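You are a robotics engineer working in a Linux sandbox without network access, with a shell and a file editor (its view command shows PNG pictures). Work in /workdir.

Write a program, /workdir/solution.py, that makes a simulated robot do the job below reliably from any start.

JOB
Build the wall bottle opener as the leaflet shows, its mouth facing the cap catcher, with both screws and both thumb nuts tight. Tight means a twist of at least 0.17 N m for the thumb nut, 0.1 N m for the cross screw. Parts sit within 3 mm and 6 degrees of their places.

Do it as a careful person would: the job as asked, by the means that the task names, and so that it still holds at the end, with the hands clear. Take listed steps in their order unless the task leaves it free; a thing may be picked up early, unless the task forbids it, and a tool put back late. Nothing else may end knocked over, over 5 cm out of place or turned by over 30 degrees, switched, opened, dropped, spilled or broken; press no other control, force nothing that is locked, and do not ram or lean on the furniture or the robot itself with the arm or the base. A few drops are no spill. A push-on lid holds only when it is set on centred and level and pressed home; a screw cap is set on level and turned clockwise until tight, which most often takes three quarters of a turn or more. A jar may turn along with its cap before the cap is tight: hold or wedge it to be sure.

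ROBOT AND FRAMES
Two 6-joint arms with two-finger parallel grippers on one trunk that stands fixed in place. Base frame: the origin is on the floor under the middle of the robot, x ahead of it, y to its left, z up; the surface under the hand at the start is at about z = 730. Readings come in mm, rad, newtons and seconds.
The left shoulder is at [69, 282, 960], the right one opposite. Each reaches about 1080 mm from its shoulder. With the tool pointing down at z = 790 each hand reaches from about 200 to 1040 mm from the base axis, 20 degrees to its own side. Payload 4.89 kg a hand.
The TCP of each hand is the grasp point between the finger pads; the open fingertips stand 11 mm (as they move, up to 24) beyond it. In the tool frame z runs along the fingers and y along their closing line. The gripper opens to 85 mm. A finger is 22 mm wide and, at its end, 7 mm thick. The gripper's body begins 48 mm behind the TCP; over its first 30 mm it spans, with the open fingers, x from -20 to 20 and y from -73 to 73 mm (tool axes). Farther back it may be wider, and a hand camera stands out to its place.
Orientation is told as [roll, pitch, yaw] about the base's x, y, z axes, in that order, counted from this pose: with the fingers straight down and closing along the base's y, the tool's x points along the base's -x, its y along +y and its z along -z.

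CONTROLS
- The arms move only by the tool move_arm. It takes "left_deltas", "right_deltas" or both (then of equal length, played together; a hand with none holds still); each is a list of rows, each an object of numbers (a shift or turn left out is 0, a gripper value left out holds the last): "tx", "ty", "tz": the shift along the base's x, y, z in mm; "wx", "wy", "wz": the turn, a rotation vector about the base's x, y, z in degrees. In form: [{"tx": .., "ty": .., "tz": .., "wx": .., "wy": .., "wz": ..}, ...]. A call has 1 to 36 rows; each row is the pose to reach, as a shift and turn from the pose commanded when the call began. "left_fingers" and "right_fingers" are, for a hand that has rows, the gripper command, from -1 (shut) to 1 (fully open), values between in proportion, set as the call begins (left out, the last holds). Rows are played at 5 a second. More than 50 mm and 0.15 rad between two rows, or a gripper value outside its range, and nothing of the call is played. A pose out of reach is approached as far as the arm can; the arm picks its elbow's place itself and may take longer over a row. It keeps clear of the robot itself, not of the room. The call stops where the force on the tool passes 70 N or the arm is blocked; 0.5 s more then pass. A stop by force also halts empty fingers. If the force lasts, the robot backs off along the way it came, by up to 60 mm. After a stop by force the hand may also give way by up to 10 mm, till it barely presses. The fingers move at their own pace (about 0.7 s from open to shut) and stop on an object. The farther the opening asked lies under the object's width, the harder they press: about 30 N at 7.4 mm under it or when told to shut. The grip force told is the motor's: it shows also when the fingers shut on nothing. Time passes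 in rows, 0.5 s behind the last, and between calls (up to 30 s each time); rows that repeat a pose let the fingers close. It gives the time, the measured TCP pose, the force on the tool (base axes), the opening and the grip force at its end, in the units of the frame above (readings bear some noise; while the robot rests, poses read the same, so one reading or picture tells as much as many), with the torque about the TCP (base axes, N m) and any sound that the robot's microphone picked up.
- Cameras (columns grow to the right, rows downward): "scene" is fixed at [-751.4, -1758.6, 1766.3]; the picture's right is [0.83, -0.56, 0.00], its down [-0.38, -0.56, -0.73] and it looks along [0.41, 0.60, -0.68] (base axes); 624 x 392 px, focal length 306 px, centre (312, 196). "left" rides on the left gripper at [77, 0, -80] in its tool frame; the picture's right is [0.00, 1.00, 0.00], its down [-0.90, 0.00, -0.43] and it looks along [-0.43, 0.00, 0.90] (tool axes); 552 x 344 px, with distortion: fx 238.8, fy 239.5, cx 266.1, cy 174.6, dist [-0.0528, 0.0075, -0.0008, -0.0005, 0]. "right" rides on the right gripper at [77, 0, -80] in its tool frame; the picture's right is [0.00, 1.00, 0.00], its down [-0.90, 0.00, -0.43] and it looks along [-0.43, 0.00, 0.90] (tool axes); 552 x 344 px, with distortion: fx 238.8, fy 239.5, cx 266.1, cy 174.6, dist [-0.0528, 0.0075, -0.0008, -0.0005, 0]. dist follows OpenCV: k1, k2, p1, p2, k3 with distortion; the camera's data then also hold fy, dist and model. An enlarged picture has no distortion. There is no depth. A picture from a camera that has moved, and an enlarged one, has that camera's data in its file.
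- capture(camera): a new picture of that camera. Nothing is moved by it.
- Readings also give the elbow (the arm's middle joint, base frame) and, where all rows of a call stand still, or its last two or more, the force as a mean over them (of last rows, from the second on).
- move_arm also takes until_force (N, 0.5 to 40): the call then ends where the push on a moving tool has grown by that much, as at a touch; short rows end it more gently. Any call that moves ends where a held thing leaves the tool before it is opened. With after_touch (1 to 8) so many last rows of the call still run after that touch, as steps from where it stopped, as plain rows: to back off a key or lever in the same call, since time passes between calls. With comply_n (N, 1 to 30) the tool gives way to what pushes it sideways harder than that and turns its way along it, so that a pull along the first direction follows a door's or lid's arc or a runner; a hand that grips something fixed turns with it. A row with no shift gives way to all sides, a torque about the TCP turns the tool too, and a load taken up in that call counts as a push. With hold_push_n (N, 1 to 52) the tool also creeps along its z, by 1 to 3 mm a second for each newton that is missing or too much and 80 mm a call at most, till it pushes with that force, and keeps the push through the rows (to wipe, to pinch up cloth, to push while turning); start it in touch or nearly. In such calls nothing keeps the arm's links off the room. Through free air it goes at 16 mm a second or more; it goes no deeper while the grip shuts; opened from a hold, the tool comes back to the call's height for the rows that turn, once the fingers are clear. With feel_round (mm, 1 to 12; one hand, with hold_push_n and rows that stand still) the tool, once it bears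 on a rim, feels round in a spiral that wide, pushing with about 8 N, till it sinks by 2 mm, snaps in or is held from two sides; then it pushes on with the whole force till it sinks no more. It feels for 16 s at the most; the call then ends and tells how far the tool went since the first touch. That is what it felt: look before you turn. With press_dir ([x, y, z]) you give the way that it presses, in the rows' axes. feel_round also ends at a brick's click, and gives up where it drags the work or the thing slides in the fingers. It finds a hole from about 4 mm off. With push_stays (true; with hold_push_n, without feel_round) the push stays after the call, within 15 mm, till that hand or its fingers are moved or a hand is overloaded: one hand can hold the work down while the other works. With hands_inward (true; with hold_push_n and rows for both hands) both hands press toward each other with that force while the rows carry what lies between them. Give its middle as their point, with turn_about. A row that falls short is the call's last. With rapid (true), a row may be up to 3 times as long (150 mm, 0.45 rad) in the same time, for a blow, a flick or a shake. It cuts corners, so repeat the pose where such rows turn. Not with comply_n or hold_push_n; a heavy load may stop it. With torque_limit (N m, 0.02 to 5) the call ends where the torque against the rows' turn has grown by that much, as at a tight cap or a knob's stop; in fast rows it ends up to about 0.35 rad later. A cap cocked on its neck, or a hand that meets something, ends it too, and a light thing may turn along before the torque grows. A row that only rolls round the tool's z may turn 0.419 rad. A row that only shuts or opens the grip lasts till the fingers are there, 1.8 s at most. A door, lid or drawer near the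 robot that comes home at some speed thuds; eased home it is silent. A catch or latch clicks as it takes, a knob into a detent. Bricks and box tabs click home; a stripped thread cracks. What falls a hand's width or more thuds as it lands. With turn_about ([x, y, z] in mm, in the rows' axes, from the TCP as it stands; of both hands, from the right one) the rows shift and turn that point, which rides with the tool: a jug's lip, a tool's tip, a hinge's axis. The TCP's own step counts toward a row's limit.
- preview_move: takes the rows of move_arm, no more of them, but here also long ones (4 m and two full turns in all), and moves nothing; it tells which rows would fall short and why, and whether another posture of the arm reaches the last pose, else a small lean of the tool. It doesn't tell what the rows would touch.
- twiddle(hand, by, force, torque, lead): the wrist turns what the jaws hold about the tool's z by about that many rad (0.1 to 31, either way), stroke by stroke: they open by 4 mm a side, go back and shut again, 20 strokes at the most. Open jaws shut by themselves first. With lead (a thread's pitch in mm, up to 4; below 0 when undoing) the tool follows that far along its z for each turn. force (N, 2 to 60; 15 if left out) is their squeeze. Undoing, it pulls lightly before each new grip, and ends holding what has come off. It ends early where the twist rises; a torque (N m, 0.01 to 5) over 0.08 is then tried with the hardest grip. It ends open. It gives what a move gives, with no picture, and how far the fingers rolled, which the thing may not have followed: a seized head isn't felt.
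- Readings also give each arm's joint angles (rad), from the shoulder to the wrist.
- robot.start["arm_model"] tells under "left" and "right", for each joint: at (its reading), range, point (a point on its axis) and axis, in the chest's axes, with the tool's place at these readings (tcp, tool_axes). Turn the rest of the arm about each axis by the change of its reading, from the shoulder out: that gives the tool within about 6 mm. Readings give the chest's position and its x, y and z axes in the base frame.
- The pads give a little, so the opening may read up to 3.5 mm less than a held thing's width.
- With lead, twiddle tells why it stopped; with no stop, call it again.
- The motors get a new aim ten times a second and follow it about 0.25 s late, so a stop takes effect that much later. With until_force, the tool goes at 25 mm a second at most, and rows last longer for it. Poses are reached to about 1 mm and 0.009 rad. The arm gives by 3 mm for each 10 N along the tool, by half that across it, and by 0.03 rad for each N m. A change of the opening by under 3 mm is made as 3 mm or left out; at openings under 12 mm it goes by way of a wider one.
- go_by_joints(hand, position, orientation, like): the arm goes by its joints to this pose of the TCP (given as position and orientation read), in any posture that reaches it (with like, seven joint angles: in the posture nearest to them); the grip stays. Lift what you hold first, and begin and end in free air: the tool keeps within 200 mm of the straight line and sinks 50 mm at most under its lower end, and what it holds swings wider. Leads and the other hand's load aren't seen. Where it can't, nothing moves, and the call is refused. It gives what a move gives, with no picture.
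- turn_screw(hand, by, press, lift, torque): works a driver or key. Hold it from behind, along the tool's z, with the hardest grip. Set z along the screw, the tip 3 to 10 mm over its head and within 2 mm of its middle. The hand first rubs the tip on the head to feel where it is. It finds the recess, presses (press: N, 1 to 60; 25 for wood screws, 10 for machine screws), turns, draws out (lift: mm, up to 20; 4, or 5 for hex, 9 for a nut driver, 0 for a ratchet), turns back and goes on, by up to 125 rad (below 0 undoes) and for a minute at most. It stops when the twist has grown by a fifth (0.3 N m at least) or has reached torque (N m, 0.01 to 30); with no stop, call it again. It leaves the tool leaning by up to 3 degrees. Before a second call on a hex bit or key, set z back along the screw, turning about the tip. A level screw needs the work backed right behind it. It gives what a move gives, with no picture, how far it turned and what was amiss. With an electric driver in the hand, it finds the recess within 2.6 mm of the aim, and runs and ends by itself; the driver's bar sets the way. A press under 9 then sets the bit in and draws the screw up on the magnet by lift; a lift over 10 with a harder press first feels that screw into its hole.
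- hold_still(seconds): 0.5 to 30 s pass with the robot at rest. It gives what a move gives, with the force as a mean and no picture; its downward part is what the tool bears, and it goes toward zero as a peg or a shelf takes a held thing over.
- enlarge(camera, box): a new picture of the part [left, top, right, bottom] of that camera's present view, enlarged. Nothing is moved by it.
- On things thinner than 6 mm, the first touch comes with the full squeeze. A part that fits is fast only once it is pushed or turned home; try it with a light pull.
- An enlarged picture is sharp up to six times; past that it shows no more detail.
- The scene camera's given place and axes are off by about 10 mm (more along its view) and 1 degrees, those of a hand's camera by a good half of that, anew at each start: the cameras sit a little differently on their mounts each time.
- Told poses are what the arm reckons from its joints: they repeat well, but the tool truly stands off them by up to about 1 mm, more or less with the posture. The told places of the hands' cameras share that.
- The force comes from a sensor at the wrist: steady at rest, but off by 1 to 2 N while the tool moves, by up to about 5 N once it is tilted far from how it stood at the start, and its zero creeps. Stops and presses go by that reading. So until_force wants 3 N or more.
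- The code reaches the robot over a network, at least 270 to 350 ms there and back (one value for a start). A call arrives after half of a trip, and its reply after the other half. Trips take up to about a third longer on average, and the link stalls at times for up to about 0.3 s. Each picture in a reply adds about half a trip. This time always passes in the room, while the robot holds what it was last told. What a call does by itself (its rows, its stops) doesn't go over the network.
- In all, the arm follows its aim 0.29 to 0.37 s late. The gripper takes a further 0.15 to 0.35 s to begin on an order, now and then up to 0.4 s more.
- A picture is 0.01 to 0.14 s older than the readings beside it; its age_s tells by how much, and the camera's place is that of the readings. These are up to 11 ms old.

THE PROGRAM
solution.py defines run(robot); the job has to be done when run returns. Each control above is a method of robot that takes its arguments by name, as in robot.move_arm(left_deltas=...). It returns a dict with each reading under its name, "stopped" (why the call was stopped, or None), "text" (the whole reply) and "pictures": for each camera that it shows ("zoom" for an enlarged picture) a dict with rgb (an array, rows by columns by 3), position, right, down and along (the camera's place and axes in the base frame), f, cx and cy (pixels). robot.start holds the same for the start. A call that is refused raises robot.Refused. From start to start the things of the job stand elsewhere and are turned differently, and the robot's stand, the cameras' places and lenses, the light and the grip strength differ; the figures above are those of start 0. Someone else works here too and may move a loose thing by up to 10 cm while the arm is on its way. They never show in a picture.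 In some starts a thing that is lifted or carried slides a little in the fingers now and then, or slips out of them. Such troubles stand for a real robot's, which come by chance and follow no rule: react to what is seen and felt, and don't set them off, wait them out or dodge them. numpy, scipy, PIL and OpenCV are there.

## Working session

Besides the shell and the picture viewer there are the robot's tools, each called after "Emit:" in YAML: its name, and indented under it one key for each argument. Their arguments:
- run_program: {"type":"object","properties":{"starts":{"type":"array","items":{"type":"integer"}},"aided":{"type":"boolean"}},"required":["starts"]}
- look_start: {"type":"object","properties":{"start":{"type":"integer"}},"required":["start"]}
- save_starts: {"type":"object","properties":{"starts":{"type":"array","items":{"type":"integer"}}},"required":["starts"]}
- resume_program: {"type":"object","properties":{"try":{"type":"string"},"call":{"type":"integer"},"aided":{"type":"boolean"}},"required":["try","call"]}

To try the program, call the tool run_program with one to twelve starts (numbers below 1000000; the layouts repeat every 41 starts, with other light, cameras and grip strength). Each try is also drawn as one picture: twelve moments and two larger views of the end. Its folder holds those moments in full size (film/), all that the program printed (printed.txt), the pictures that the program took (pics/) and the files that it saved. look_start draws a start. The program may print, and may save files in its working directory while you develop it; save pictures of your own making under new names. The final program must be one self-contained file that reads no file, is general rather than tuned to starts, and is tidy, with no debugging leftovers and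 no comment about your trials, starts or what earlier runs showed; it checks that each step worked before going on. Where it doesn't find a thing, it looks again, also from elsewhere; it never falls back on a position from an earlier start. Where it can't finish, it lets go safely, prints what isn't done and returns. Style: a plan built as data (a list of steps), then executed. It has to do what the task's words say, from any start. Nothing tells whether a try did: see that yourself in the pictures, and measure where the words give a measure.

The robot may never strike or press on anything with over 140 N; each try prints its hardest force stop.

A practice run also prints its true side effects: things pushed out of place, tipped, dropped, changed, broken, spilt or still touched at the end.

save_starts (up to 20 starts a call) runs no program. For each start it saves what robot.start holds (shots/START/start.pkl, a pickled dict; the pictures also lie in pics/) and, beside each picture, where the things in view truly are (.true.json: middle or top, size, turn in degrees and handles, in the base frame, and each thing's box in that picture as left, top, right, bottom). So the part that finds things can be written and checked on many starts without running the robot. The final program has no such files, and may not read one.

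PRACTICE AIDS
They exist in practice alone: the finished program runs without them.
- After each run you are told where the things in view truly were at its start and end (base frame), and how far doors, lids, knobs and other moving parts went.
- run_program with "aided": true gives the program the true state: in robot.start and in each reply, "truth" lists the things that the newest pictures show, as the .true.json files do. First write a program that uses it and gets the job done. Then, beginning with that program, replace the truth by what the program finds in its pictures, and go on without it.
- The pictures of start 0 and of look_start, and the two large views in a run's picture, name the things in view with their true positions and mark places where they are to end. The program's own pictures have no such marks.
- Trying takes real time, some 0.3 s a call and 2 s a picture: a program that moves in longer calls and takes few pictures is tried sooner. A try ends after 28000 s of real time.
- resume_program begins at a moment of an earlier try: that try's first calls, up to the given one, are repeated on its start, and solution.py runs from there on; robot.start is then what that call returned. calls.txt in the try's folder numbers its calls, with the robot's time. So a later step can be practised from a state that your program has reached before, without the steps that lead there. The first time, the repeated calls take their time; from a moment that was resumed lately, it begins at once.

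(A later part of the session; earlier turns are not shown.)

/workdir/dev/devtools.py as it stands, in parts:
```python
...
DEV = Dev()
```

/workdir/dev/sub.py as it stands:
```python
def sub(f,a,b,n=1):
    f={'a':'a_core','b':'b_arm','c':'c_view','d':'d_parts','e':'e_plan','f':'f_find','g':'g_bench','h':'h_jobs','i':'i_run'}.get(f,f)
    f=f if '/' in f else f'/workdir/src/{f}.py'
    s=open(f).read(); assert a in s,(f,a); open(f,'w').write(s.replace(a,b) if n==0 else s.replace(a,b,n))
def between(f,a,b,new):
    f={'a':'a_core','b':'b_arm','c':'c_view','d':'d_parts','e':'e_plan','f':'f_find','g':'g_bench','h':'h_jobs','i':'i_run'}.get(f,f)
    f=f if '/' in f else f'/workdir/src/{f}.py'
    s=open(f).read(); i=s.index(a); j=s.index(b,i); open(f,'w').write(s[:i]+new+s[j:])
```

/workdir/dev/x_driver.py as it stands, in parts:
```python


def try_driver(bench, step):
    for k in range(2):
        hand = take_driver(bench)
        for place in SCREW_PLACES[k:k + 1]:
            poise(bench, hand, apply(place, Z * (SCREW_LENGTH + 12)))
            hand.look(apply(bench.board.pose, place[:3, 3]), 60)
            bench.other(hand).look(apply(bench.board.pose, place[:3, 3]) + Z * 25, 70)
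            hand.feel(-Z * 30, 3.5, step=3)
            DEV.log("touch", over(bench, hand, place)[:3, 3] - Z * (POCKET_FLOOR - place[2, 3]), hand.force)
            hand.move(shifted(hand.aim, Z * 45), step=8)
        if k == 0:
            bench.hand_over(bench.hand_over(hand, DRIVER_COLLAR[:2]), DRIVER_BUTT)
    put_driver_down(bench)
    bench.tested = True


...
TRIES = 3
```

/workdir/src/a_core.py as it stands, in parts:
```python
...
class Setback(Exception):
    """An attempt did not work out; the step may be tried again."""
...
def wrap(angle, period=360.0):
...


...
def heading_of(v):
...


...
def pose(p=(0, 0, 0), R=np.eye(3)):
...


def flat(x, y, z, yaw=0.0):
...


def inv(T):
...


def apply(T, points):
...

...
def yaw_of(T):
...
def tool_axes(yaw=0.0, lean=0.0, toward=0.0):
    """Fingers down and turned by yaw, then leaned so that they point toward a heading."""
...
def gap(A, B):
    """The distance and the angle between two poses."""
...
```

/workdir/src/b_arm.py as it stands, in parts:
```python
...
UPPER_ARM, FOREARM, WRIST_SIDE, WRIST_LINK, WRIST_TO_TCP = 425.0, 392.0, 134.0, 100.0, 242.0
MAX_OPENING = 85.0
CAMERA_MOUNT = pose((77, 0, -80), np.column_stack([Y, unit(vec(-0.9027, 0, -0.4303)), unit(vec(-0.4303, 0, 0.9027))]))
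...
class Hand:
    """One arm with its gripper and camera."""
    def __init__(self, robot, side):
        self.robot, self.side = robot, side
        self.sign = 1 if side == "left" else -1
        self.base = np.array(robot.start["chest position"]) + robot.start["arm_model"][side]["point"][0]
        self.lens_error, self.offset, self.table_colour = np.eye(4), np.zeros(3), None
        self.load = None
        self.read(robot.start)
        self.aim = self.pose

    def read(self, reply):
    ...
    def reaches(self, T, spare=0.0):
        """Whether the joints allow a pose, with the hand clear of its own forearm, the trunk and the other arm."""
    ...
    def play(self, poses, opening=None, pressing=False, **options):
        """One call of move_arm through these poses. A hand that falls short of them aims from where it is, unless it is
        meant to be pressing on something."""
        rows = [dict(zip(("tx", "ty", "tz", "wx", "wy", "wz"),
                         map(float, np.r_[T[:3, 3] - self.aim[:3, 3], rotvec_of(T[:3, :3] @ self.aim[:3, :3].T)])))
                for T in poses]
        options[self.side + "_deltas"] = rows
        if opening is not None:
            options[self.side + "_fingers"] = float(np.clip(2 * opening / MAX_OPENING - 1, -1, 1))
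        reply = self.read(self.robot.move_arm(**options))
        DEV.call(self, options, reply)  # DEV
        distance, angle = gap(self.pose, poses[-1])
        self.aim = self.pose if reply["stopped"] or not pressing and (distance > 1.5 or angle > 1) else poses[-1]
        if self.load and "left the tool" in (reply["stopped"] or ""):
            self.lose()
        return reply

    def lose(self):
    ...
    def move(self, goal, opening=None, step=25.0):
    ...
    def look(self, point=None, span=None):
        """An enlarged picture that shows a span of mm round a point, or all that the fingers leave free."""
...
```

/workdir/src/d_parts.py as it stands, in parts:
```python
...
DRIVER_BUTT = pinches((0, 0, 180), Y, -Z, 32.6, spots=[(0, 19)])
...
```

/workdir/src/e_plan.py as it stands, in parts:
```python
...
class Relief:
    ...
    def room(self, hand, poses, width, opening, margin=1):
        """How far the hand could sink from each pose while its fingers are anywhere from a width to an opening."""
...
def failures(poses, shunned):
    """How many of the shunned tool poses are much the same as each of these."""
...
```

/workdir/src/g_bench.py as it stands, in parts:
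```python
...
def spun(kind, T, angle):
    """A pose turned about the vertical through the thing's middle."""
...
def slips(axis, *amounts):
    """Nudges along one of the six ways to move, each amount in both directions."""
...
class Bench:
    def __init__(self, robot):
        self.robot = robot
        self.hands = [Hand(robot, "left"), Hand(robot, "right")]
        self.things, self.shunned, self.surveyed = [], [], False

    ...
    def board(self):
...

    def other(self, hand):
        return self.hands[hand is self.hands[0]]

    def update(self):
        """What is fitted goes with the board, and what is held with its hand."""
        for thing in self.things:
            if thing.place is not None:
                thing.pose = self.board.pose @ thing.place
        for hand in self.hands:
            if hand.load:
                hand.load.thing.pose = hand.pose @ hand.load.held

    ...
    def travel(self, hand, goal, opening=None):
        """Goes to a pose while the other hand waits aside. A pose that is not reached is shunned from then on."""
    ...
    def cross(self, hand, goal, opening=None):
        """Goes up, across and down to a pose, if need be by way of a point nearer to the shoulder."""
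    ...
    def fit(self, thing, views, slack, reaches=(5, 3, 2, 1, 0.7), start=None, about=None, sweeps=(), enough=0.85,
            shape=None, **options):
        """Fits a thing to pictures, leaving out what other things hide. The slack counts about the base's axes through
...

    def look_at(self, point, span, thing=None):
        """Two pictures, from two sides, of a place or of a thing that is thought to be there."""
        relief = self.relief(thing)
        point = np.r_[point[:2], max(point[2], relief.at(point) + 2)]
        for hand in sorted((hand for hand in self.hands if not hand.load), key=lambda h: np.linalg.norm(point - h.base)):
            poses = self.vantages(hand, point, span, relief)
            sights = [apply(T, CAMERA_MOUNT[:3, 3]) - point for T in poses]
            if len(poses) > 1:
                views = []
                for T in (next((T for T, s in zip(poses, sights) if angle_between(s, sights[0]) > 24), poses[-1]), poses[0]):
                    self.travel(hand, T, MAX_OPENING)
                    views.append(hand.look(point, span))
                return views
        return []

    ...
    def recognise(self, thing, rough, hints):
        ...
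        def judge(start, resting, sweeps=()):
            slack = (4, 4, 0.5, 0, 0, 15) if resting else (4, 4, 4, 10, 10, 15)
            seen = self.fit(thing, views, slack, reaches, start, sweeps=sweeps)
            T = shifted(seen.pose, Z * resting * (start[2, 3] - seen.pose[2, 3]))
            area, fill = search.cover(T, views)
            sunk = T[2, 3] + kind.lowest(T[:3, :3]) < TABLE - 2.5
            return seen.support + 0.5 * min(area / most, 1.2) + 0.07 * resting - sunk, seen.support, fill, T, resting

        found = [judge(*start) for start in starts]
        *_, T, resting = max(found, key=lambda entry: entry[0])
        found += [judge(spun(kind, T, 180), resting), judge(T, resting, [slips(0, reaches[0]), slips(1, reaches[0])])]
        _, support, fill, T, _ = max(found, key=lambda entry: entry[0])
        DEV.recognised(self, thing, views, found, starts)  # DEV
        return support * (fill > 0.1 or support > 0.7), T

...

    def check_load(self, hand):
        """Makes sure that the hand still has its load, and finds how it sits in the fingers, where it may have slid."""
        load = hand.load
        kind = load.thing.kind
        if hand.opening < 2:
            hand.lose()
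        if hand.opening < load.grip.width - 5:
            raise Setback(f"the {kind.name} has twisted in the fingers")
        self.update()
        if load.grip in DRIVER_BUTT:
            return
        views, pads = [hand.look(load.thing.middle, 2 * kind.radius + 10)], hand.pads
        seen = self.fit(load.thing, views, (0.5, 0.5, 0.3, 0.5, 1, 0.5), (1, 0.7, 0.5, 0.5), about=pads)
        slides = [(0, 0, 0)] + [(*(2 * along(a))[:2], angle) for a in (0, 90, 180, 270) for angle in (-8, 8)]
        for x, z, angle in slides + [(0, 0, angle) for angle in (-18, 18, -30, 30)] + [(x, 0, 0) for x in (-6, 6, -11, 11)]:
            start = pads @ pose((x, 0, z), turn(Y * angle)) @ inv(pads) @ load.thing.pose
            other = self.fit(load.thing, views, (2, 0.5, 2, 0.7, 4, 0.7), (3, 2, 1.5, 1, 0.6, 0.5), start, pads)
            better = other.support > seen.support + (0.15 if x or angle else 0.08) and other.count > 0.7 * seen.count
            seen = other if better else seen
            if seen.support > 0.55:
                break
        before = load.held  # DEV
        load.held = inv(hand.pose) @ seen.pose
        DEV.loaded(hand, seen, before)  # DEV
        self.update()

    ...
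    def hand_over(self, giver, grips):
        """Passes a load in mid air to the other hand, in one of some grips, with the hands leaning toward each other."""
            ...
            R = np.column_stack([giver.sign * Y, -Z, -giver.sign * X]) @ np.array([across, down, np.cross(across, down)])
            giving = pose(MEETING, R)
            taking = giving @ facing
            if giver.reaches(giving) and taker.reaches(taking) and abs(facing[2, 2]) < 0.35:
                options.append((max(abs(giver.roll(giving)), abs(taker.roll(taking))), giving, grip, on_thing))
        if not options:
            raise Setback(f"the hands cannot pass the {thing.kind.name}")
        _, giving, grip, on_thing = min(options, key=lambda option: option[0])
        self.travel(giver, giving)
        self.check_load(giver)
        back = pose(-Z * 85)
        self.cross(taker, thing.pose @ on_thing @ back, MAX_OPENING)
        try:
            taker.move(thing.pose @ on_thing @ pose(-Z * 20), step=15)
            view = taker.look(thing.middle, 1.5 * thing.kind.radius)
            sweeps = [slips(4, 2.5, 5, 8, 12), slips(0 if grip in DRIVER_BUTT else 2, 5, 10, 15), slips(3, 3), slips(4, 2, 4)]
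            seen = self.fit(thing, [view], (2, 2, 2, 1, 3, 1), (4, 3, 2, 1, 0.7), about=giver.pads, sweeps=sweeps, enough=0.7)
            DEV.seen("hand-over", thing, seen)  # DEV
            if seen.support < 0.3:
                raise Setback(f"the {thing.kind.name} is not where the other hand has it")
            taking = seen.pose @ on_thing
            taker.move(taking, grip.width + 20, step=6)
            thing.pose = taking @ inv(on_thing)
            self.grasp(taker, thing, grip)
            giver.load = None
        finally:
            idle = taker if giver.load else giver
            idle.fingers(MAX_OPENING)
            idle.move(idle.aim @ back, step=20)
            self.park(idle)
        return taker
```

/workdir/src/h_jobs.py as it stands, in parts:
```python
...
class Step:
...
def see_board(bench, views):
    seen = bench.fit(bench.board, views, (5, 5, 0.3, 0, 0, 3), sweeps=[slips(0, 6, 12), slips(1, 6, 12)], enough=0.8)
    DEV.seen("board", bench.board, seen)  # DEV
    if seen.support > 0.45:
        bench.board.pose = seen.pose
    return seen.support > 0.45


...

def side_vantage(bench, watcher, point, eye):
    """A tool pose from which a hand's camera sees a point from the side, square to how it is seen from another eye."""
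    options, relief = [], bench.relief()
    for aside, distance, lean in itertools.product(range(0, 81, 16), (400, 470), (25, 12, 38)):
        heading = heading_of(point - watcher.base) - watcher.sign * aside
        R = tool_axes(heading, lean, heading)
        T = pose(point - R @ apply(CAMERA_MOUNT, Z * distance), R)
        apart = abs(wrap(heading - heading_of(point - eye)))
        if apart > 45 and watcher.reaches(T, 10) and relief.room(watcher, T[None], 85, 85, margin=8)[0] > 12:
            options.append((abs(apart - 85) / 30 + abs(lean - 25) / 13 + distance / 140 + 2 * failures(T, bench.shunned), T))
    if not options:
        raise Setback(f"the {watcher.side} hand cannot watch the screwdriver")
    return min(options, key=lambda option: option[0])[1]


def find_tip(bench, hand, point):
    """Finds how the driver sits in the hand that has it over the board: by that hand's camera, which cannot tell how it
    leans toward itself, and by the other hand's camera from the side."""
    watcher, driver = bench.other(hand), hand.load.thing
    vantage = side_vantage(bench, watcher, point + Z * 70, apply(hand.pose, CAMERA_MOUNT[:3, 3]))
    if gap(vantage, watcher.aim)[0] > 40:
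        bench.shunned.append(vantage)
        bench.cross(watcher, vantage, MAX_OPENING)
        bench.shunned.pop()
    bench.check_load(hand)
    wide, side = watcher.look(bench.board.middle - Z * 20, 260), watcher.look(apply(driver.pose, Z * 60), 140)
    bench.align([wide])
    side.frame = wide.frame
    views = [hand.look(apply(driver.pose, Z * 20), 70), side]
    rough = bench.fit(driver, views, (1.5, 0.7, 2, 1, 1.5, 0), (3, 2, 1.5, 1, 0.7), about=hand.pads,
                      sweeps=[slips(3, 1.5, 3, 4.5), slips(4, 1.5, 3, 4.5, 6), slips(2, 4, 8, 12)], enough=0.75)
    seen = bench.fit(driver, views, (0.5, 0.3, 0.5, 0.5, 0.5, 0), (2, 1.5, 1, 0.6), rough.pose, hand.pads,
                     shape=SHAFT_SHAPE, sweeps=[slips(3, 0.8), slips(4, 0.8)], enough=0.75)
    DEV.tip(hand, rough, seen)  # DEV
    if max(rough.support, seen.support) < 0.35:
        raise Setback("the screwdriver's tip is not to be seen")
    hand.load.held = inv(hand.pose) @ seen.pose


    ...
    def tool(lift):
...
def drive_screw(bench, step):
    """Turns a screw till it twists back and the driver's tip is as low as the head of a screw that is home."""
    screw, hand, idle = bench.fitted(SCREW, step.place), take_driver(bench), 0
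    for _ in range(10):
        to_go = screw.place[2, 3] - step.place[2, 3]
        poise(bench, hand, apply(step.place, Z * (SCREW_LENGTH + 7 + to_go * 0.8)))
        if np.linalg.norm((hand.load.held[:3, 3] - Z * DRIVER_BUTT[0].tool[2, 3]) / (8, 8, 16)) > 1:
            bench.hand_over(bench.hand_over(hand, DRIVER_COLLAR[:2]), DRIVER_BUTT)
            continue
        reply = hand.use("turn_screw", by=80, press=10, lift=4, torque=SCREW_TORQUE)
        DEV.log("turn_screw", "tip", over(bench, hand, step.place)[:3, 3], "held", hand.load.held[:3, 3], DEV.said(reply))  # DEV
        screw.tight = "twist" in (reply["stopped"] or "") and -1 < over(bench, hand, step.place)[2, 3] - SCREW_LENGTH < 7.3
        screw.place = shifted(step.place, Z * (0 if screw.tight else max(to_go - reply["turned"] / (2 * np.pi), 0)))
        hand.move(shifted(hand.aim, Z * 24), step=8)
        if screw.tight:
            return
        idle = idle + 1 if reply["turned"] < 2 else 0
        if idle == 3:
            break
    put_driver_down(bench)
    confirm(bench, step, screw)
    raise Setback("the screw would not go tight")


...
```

View /workdir/pics/a.png

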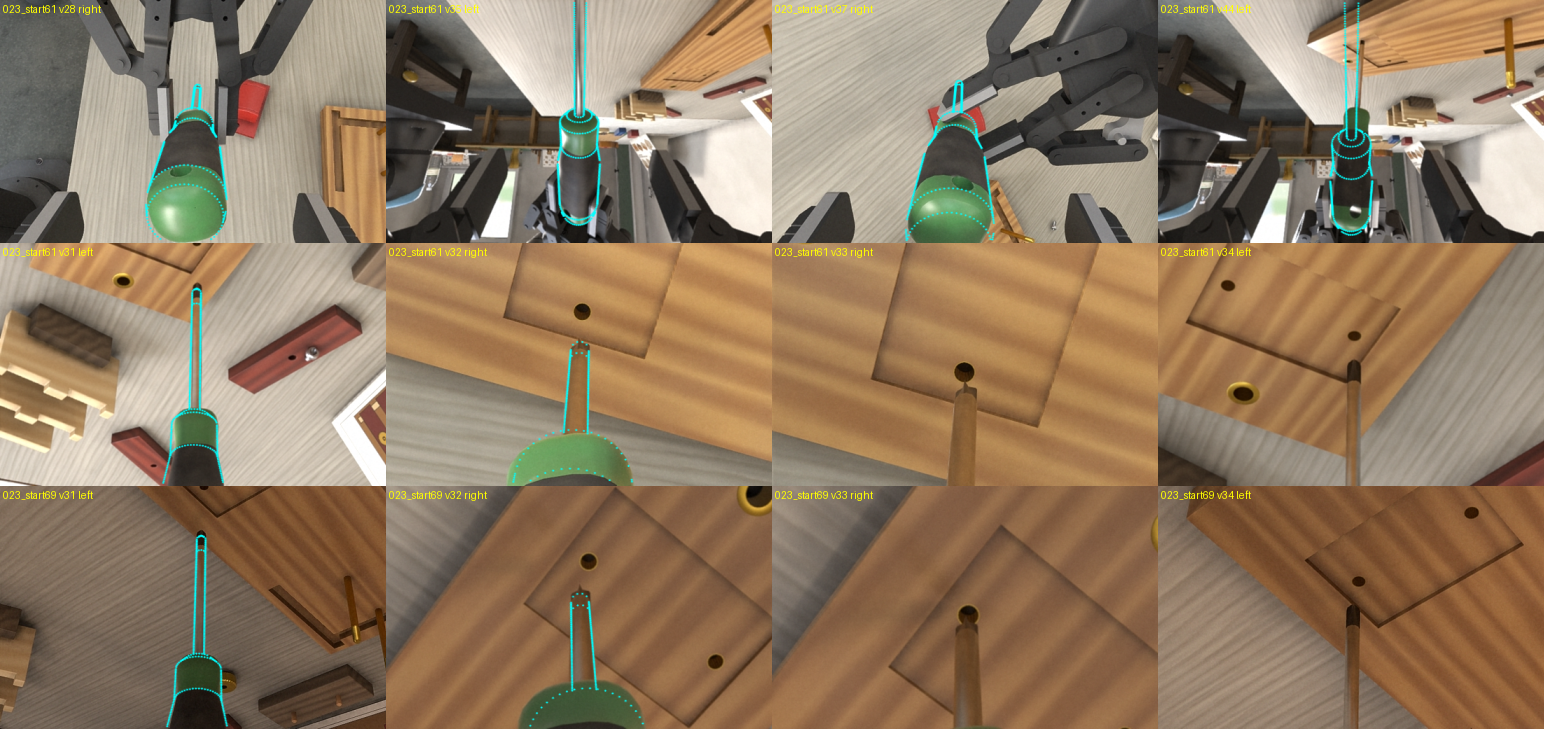

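```bash
cd /workdir && python3 - <<'E'
exec(open('/workdir/dev/sub.py').read())
sub('b','''        self.load = None
        self.read(robot.start)''','''        self.load, self.mate = None, None
        self.read(robot.start)''')
sub('b','''        if self.load and "left the tool" in (reply["stopped"] or ""):
            self.lose()
''','''        for hand in (self, self.mate):
            if hand.load and f"({hand.side} hand): the held thing left" in (reply["stopped"] or ""):
                hand.lose()
''')
sub('g','''        self.hands = [Hand(robot, "left"), Hand(robot, "right")]
''','''        self.hands = left, right = Hand(robot, "left"), Hand(robot, "right")
        left.mate, right.mate = right, left
''')
between('g','    def other(self, hand):','    def update(self)','')
import re
for f in ('g_bench','h_jobs'):
    s=open(f'src/{f}.py').read(); s=re.sub(r'(self|bench)\.other\((\w+)\)',r'\2.mate',s); open(f'src/{f}.py','w').write(s)
s=open('dev/x_driver.py').read().replace('bench.other(hand)','hand.mate'); open('dev/x_driver.py','w').write(s)
between('h','def side_vantage','def find_tip','')
between('h','    watcher, driver = hand.mate','    wide, side =','''    watcher, driver = hand.mate, hand.load.thing
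    bench.watch(hand, point + Z * 70)
''')
sub('g','''    def look_at(self, point, span, thing=None):''','''    def watch(self, hand, point):
        """Has the other hand's camera see a point from the side, as square as it can to how this hand's camera sees it."""
        watcher, relief, options = hand.mate, self.relief(), []
        seen_along = heading_of(point - apply(hand.pose, CAMERA_MOUNT[:3, 3]))
        for aside, distance, lean in itertools.product(range(-16, 81, 16), (400, 470, 330), (25, 12, 38)):
            heading = heading_of(point - watcher.base) - watcher.sign * aside
            R = tool_axes(heading, lean, heading)
            T = pose(point - R @ apply(CAMERA_MOUNT, Z * distance), R)
            apart = np.linalg.norm(apply(T, -Z * WRIST_TO_TCP) - apply(hand.pose, -Z * WRIST_TO_TCP))
            if apart > 260 and watcher.reaches(T, 10) and relief.room(watcher, T[None], 85, 85, margin=8)[0] > 12:
                options.append(((wrap(heading - seen_along - 90, 180) / 30) ** 2 + abs(lean - 25) / 13 + abs(distance - 400) / 100
                                + 2 * failures(T, self.shunned), T))
        if not options:
            raise Setback(f"the {watcher.side} hand cannot watch the other")
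        _, T = min(options, key=lambda option: option[0])
        if gap(T, watcher.aim)[0] > 40:
            self.shunned.append(T)
            self.cross(watcher, T, MAX_OPENING)
            self.shunned.pop()
        self.check_grip(hand)

    def look_at(self, point, span, thing=None):''')
between('g','    def check_load(self, hand):','        views, pads = [hand.look','''    def check_grip(self, hand):
        """Makes sure that the hand still has its load."""
        if hand.opening < 2:
            hand.lose()
        if hand.opening < hand.load.grip.width - 5:
            raise Setback(f"the {hand.load.thing.kind.name} has twisted in the fingers")
        self.update()

    def check_load(self, hand):
        """Finds how the load sits in the fingers, where it may have slid."""
        self.check_grip(hand)
        load, kind = hand.load, hand.load.thing.kind
''')
between('g','        self.travel(giver, giving)','            taker.move(taking, grip.width + 20','''        self.travel(giver, giving)
        self.watch(giver, apply(giving @ load.held, thing.kind.middle))
        lengthwise = 2 if load.grip in DRIVER_BUTT else 0
        seen = self.fit(thing, [taker.look(thing.middle, 2 * thing.kind.radius + 20)], (2, 1.5, 2, 0.7, 3, 0.7), about=giver.pads,
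                        sweeps=[slips(4, 3, 6), slips(lengthwise, 5, 10, 15), slips(4, *range(4, 50, 4))], enough=0.6)
        DEV.seen("side look", thing, seen)  # DEV
        if seen.support < 0.3:
            raise Setback(f"the {thing.kind.name} is not to be seen in the fingers")
        swung = gap(seen.pose, thing.pose)[1]
        load.held, back = inv(giver.pose) @ seen.pose, pose(-Z * 85)
        if swung > 15:
            return self.hand_over(giver, grips)
        self.cross(taker, seen.pose @ on_thing @ back, MAX_OPENING)
        try:
            taker.move(seen.pose @ on_thing @ pose(-Z * 20), step=15)
            view = taker.look(thing.middle, 1.5 * thing.kind.radius)
            seen = self.fit(thing, [view], (1, 1, 0.3, 0.2, 0.2, 0.2), (4, 3, 2, 1, 0.7), about=taker.pose @ pose(Z * 35))
            DEV.seen("hand-over", thing, seen)  # DEV
            taking = (seen.pose if seen.support > 0.3 else thing.pose) @ on_thing
''')
sub('g','''            seen = self.fit(thing, views, slack, reaches, start, sweeps=sweeps)
''','''            seen = self.fit(thing, views, slack, reaches, start, flat(*apply(start, kind.middle), yaw_of(start)), sweeps)
''')
sub('g','''        found += [judge(spun(kind, T, 180), resting), judge(T, resting, [slips(0, reaches[0]), slips(1, reaches[0])])]
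''','''        sweeps = [slips(0, *reaches[0] * np.arange(1, 2 + kind.radius // 45)), slips(1, reaches[0])]
        found += [judge(spun(kind, T, 180), resting), judge(T, resting, sweeps)]
''')
sub('h','''    seen = bench.fit(bench.board, views, (5, 5, 0.3, 0, 0, 3), sweeps=[slips(0, 6, 12), slips(1, 6, 12)], enough=0.8)
''','''    seen = bench.fit(bench.board, views, (5, 5, 0.3, 0, 0, 3), about=bench.board.pose,
                     sweeps=[slips(1, 6, 12), slips(0, 6, 12, 18, 24)])
''')
sub('h','''        if np.linalg.norm((hand.load.held[:3, 3] - Z * DRIVER_BUTT[0].tool[2, 3]) / (8, 8, 16)) > 1:
''','''        askew = np.linalg.norm((hand.load.held[:3, 3] - Z * DRIVER_BUTT[0].tool[2, 3]) / (1, 1, 2))
        if askew > (6 if idle else 11):
''')
E
grep -n "other(" src/*.py; sed -n '/def hand_over/,$p' src/g_bench.py | head -24
```

```text
    def hand_over(self, giver, grips):
        """Passes a load in mid air to the other hand, in one of some grips, with the hands leaning toward each other."""
        taker, load = giver.mate, giver.load
        thing, options = load.thing, []
        for grip, on_thing in ((grip, twin @ grip.tool) for grip in grips for twin in thing.kind.twins):
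            facing = load.held @ on_thing
            down, across = unit(Z + facing[:3, 2]), unit(facing[:3, 2] - Z)
            R = np.column_stack([giver.sign * Y, -Z, -giver.sign * X]) @ np.array([across, down, np.cross(across, down)])
            giving = pose(MEETING, R)
            taking = giving @ facing
            if giver.reaches(giving) and taker.reaches(taking) and abs(facing[2, 2]) < 0.35:
                options.append((max(abs(giver.roll(giving)), abs(taker.roll(taking))), giving, grip, on_thing))
        if not options:
            raise Setback(f"the hands cannot pass the {thing.kind.name}")
        _, giving, grip, on_thing = min(options, key=lambda option: option[0])
        self.travel(giver, giving)
        self.watch(giver, apply(giving @ load.held, thing.kind.middle))
        lengthwise = 2 if load.grip in DRIVER_BUTT else 0
        seen = self.fit(thing, [taker.look(thing.middle, 2 * thing.kind.radius + 20)], (2, 1.5, 2, 0.7, 3, 0.7), about=giver.pads,
                        sweeps=[slips(4, 3, 6), slips(lengthwise, 5, 10, 15), slips(4, *range(4, 50, 4))], enough=0.6)
        DEV.seen("side look", thing, seen)  # DEV
        if seen.support < 0.3:
            raise Setback(f"the {thing.kind.name} is not to be seen in the fingers")
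        swung = gap(seen.pose, thing.pose)[1]
```

```bash
cd /workdir && wc src/*.py
```

```text
   103    318   2647 src/a_core.py
   164   1039   8683 src/b_arm.py
   319   2186  16558 src/c_view.py
   291   2180  16126 src/d_parts.py
   177   1225   9393 src/e_plan.py
   119    886   7401 src/f_find.py
   572   4033  32655 src/g_bench.py
   436   2311  19088 src/h_jobs.py
    73    402   3552 src/i_run.py
  2254  14580 116103 total
```

```bash
cd /workdir && cat src/a_core.py src/b_arm.py
```

```text
"""Builds the wall bottle opener: opener, screws, catcher panels, slats and thumb nuts, in the leaflet's order."""
import itertools
from collections import Counter
from contextlib import suppress
from dataclasses import dataclass, field
from functools import cached_property

import cv2
import numpy as np
from scipy import ndimage
from scipy.spatial.transform import Rotation

# ---------------------------------------------------------------------------------------------------------------------
# Poses (4 x 4 matrices, mm and degrees)
# ---------------------------------------------------------------------------------------------------------------------

TABLE = 730.0
X, Y, Z = np.eye(3)
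TOOL_DOWN = np.diag([-1.0, 1.0, -1.0])


class Setback(Exception):
    """An attempt did not work out; the step may be tried again."""


def vec(*values):
    return np.array(values, float)


def unit(v):
    return v / np.maximum(np.linalg.norm(v, axis=-1, keepdims=True), 1e-12)


def dot(a, b):
    return (a * b).sum(-1)


def wrap(angle, period=360.0):
    return (angle + period / 2) % period - period / 2


def along(heading):
    return vec(np.cos(np.radians(heading)), np.sin(np.radians(heading)), 0)


def heading_of(v):
    return np.degrees(np.arctan2(v[1], v[0]))


def angle_between(a, b):
    return np.degrees(np.arccos(np.clip(unit(a) @ unit(b), -1, 1)))


def turn(rotvec):
    return Rotation.from_rotvec(rotvec, degrees=True).as_matrix()


def rotvec_of(R):
    return Rotation.from_matrix(R).as_rotvec(degrees=True)


def swing(a, b):
    """The least rotation that takes direction a to direction b."""
    return turn(unit(np.cross(a, b)) * angle_between(a, b))


def pose(p=(0, 0, 0), R=np.eye(3)):
    T = np.eye(4)
    T[:3, :3], T[:3, 3] = R, p
    return T


def flat(x, y, z, yaw=0.0):
    return pose((x, y, z), turn(Z * yaw))


def inv(T):
    return pose(-T[:3, :3].T @ T[:3, 3], T[:3, :3].T)


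def apply(T, points):
    return np.asarray(points, float) @ T[:3, :3].T + T[:3, 3]


def shifted(T, shift):
    """A pose, or a stack of them, moved by a shift or by a stack of shifts."""
    change = np.zeros(np.shape(shift)[:-1] + (4, 4))
    change[..., :3, 3] = shift
    return T + change


def yaw_of(T):
    return heading_of(T[:3, 0])


def tool_axes(yaw=0.0, lean=0.0, toward=0.0):
    """Fingers down and turned by yaw, then leaned so that they point toward a heading."""
    return turn(-lean * along(toward + 90)) @ turn(Z * yaw) @ TOOL_DOWN


def gap(A, B):
    """The distance and the angle between two poses."""
    return np.linalg.norm(A[:3, 3] - B[:3, 3]), np.linalg.norm(rotvec_of(A[:3, :3] @ B[:3, :3].T))


# ---------------------------------------------------------------------------------------------------------------------
# Arms
# ---------------------------------------------------------------------------------------------------------------------

UPPER_ARM, FOREARM, WRIST_SIDE, WRIST_LINK, WRIST_TO_TCP = 425.0, 392.0, 134.0, 100.0, 242.0
MAX_OPENING = 85.0
CAMERA_MOUNT = pose((77, 0, -80), np.column_stack([Y, unit(vec(-0.9027, 0, -0.4303)), unit(vec(-0.4303, 0, 0.9027))]))


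def fingertip(opening):
    """How far the fingertips stand beyond the TCP."""
    return np.interp(opening, [0, 12, 25, 42, 64, 85], [24.3, 24.2, 23.5, 21.6, 17.4, 11.0])


class Hand:
    """One arm with its gripper and camera."""

    def __init__(self, robot, side):
        self.robot, self.side = robot, side
        self.sign = 1 if side == "left" else -1
        self.base = np.array(robot.start["chest position"]) + robot.start["arm_model"][side]["point"][0]
        self.lens_error, self.offset, self.table_colour = np.eye(4), np.zeros(3), None
        self.load, self.mate = None, None
        self.read(robot.start)
        self.aim = self.pose

    def read(self, reply):
        self.reply = reply
        R = Rotation.from_euler("xyz", reply[self.side + "_orientation"]).as_matrix() @ TOOL_DOWN
        self.pose = pose(reply[self.side + "_position"] - self.offset, R)
        self.force = np.array(reply.get(self.side + "_mean force", reply[self.side + "_wrist_force"]))
        self.opening = reply[self.side + "_opening"]
        self.squeeze = reply[self.side + "_gripper_force"]
        return reply

    @property
    def pads(self):
        """The tool's axes at the point where the fingers pinch their load."""
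        return self.pose @ pose(Z * (fingertip(self.load.grip.width) - 6))

    def wrist(self, T):
        """For tool poses: the wrist's middle, the way that the arm heads, and the link that leads to the wrist."""
        middle = T[..., :3, 3] - WRIST_TO_TCP * T[..., :3, 2]
        x, y, _ = np.moveaxis(middle - self.base, -1, 0)
        heading = np.arctan2(y, x) + self.sign * np.arcsin(WRIST_SIDE / np.maximum(np.hypot(x, y), WRIST_SIDE))
        ahead = np.stack([np.cos(heading), np.sin(heading), 0 * heading], -1)
        return middle, ahead, unit(np.cross(T[..., :3, 2], np.cross(Z, ahead)))

    def roll(self, T):
        link = self.wrist(T)[2]
        return np.degrees(np.arctan2(-dot(T[..., :3, 1], link), -dot(T[..., :3, 0], link)))

    def heading(self, point):
        """The yaw at which the wrist is not rolled, with the fingers down at a point."""
        return heading_of(self.wrist(pose(point, TOOL_DOWN))[1])

    def reaches(self, T, spare=0.0):
        """Whether the joints allow a pose, with the hand clear of its own forearm, the trunk and the other arm."""
        middle, ahead, link = self.wrist(T)
        forearm_end = middle - WRIST_LINK * link - self.base
        stretch = np.hypot(dot(forearm_end, ahead), forearm_end[..., 2])
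        bend = np.degrees(np.arctan2(link[..., 2], dot(link, ahead)))
        sideways = self.sign * dot(T[..., :3, 2], np.cross(Z, ahead))
        trunk = 290 + 0.3 * np.maximum(-self.sign * middle[..., 1] - 220, 0)
        return ((270 + spare < stretch) & (stretch < UPPER_ARM + FOREARM - 6 - spare) & (-60 < bend) & (bend < 100)
                & (-0.95 < sideways) & (sideways < 0.77 - spare / 400) & (middle[..., 0] > trunk + spare)
                & (np.abs(self.roll(T)) < 170 - spare / 2))

    def between(self, A, B, step=45.0, angle_step=8.0):
        """Poses from A to B on a straight line; the hand rolls the way that its wrist allows."""
        lean = rotvec_of(swing(A[:3, 2], B[:3, 2]))
        twist = rotvec_of((turn(lean) @ A[:3, :3]).T @ B[:3, :3])[2]
        shift = B[:3, 3] - A[:3, 3]
        untwisted = pose(B[:3, 3], turn(lean) @ A[:3, :3])
        roll = self.roll(A) + wrap(self.roll(untwisted) - self.roll(A))
        twist -= 360 * round((self.roll(B) - (roll - twist)) / 360)
        count = max(1, int(np.ceil(max(np.linalg.norm(shift) / step, np.hypot(np.linalg.norm(lean), twist) / angle_step))))
        return [pose(A[:3, 3] + s * shift, turn(s * lean) @ A[:3, :3] @ turn(Z * s * twist))
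                for s in np.arange(1, count + 1) / count]

    def play(self, poses, opening=None, pressing=False, **options):
        """One call of move_arm through these poses. A hand that falls short of them aims from where it is, unless it is
        meant to be pressing on something."""
        rows = [dict(zip(("tx", "ty", "tz", "wx", "wy", "wz"),
                         map(float, np.r_[T[:3, 3] - self.aim[:3, 3], rotvec_of(T[:3, :3] @ self.aim[:3, :3].T)])))
                for T in poses]
        options[self.side + "_deltas"] = rows
        if opening is not None:
            options[self.side + "_fingers"] = float(np.clip(2 * opening / MAX_OPENING - 1, -1, 1))
        reply = self.read(self.robot.move_arm(**options))
        DEV.call(self, options, reply)  # DEV
        distance, angle = gap(self.pose, poses[-1])
        self.aim = self.pose if reply["stopped"] or not pressing and (distance > 1.5 or angle > 1) else poses[-1]
        for hand in (self, self.mate):
            if hand.load and f"({hand.side} hand): the held thing left" in (reply["stopped"] or ""):
                hand.lose()
        return reply

    def lose(self):
        load, self.load = self.load, None
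        load.thing.pose, load.thing.lost = self.pose @ load.held, True
        self.fingers(load.grip.width + 10)
        raise Setback(f"the {load.thing.kind.name} slipped out of the fingers")

    def follow(self, path, opening=None):
        """Follows poses through free air, and checks that the hand got there."""
        while path:
            count = next((i for i, T in enumerate(path[:36]) if gap(T, self.aim)[1] > 160), 36)
            end = path[:count][-1]
            reply = self.play(path[:count], opening)
            if not reply["stopped"] and 1.5 < gap(self.pose, end)[0] < 40:
                reply = self.play(self.between(self.aim, end, 10))
            distance, angle = gap(self.pose, end)
            if reply["stopped"] or distance > 4 or angle > 3:
                DEV.short(self, path[:count])  # DEV
                raise Setback(f"the {self.side} hand fell short by {distance:.0f} mm ({reply['stopped']})")
            path, opening = path[count:], None

    def move(self, goal, opening=None, step=25.0):
        self.follow(self.between(self.aim, goal, step), opening)

    def settle(self, goal):
        """Moves to a pose close by, and aims off once if the hand misses it sideways."""
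        self.move(goal)
        miss = (goal[:3, 3] - self.pose[:3, 3]) * vec(1, 1, 0)
        if np.linalg.norm(miss) > 0.65:
            self.play([shifted(self.aim, 0.7 * miss)])

    def wiggle(self, width, twist):
        """Presses down lightly and circles outward, so that the load drops into a hole close by."""
        start, k = self.pose, np.arange(26)
        shifts = [width * min(0.3 + i / 25, 1) * along(55 * i) - Z * min(0.5 + i / 10, 1.4) for i in k]
        path = [pose(start[:3, 3] + shift, turn(Z * twist * np.sin(0.65 * i)) @ start[:3, :3]) for i, shift in zip(k, shifts)]
        self.play(path + [shifted(start, -Z * 1.4)], pressing=True)

    def feel(self, shift, force=4.0, step=4.0):
        """Moves by a shift or till it touches something, and tells whether it did."""
        return bool(self.play(self.between(self.aim, shifted(self.aim, shift), step), until_force=force)["stopped"])

    def fingers(self, opening):
        self.play([self.aim], opening, pressing=True)

    def use(self, skill, **arguments):
        reply = self.read(getattr(self.robot, skill)(hand=self.side, **arguments))
        self.aim = self.pose
        return reply

    def look(self, point=None, span=None):
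        """An enlarged picture that shows a span of mm round a point, or all that the fingers leave free."""
        box = vec(106, 4, 426, 204)
        if point is not None:
            lens = self.robot.start["pictures"][self.side]
            size = vec(*lens["rgb"].shape[1::-1])
            p = apply(inv(self.pose @ CAMERA_MOUNT @ self.lens_error), point)
            half = size * np.clip(span * lens["f"] / p[2] / size[1], 1 / 6, 1) / 2
            middle = np.clip(lens["f"] * p[:2] / p[2] + (lens["cx"], lens["cy"]), half, size - half)
            box = np.r_[middle - half, middle + half]
        reply = self.robot.enlarge(camera=self.side, box=[int(v) for v in box])
        view = View(reply["pictures"]["zoom"], self)
        self.pose = view.tool
        DEV.picture(self, reply)  # DEV
        return view
```

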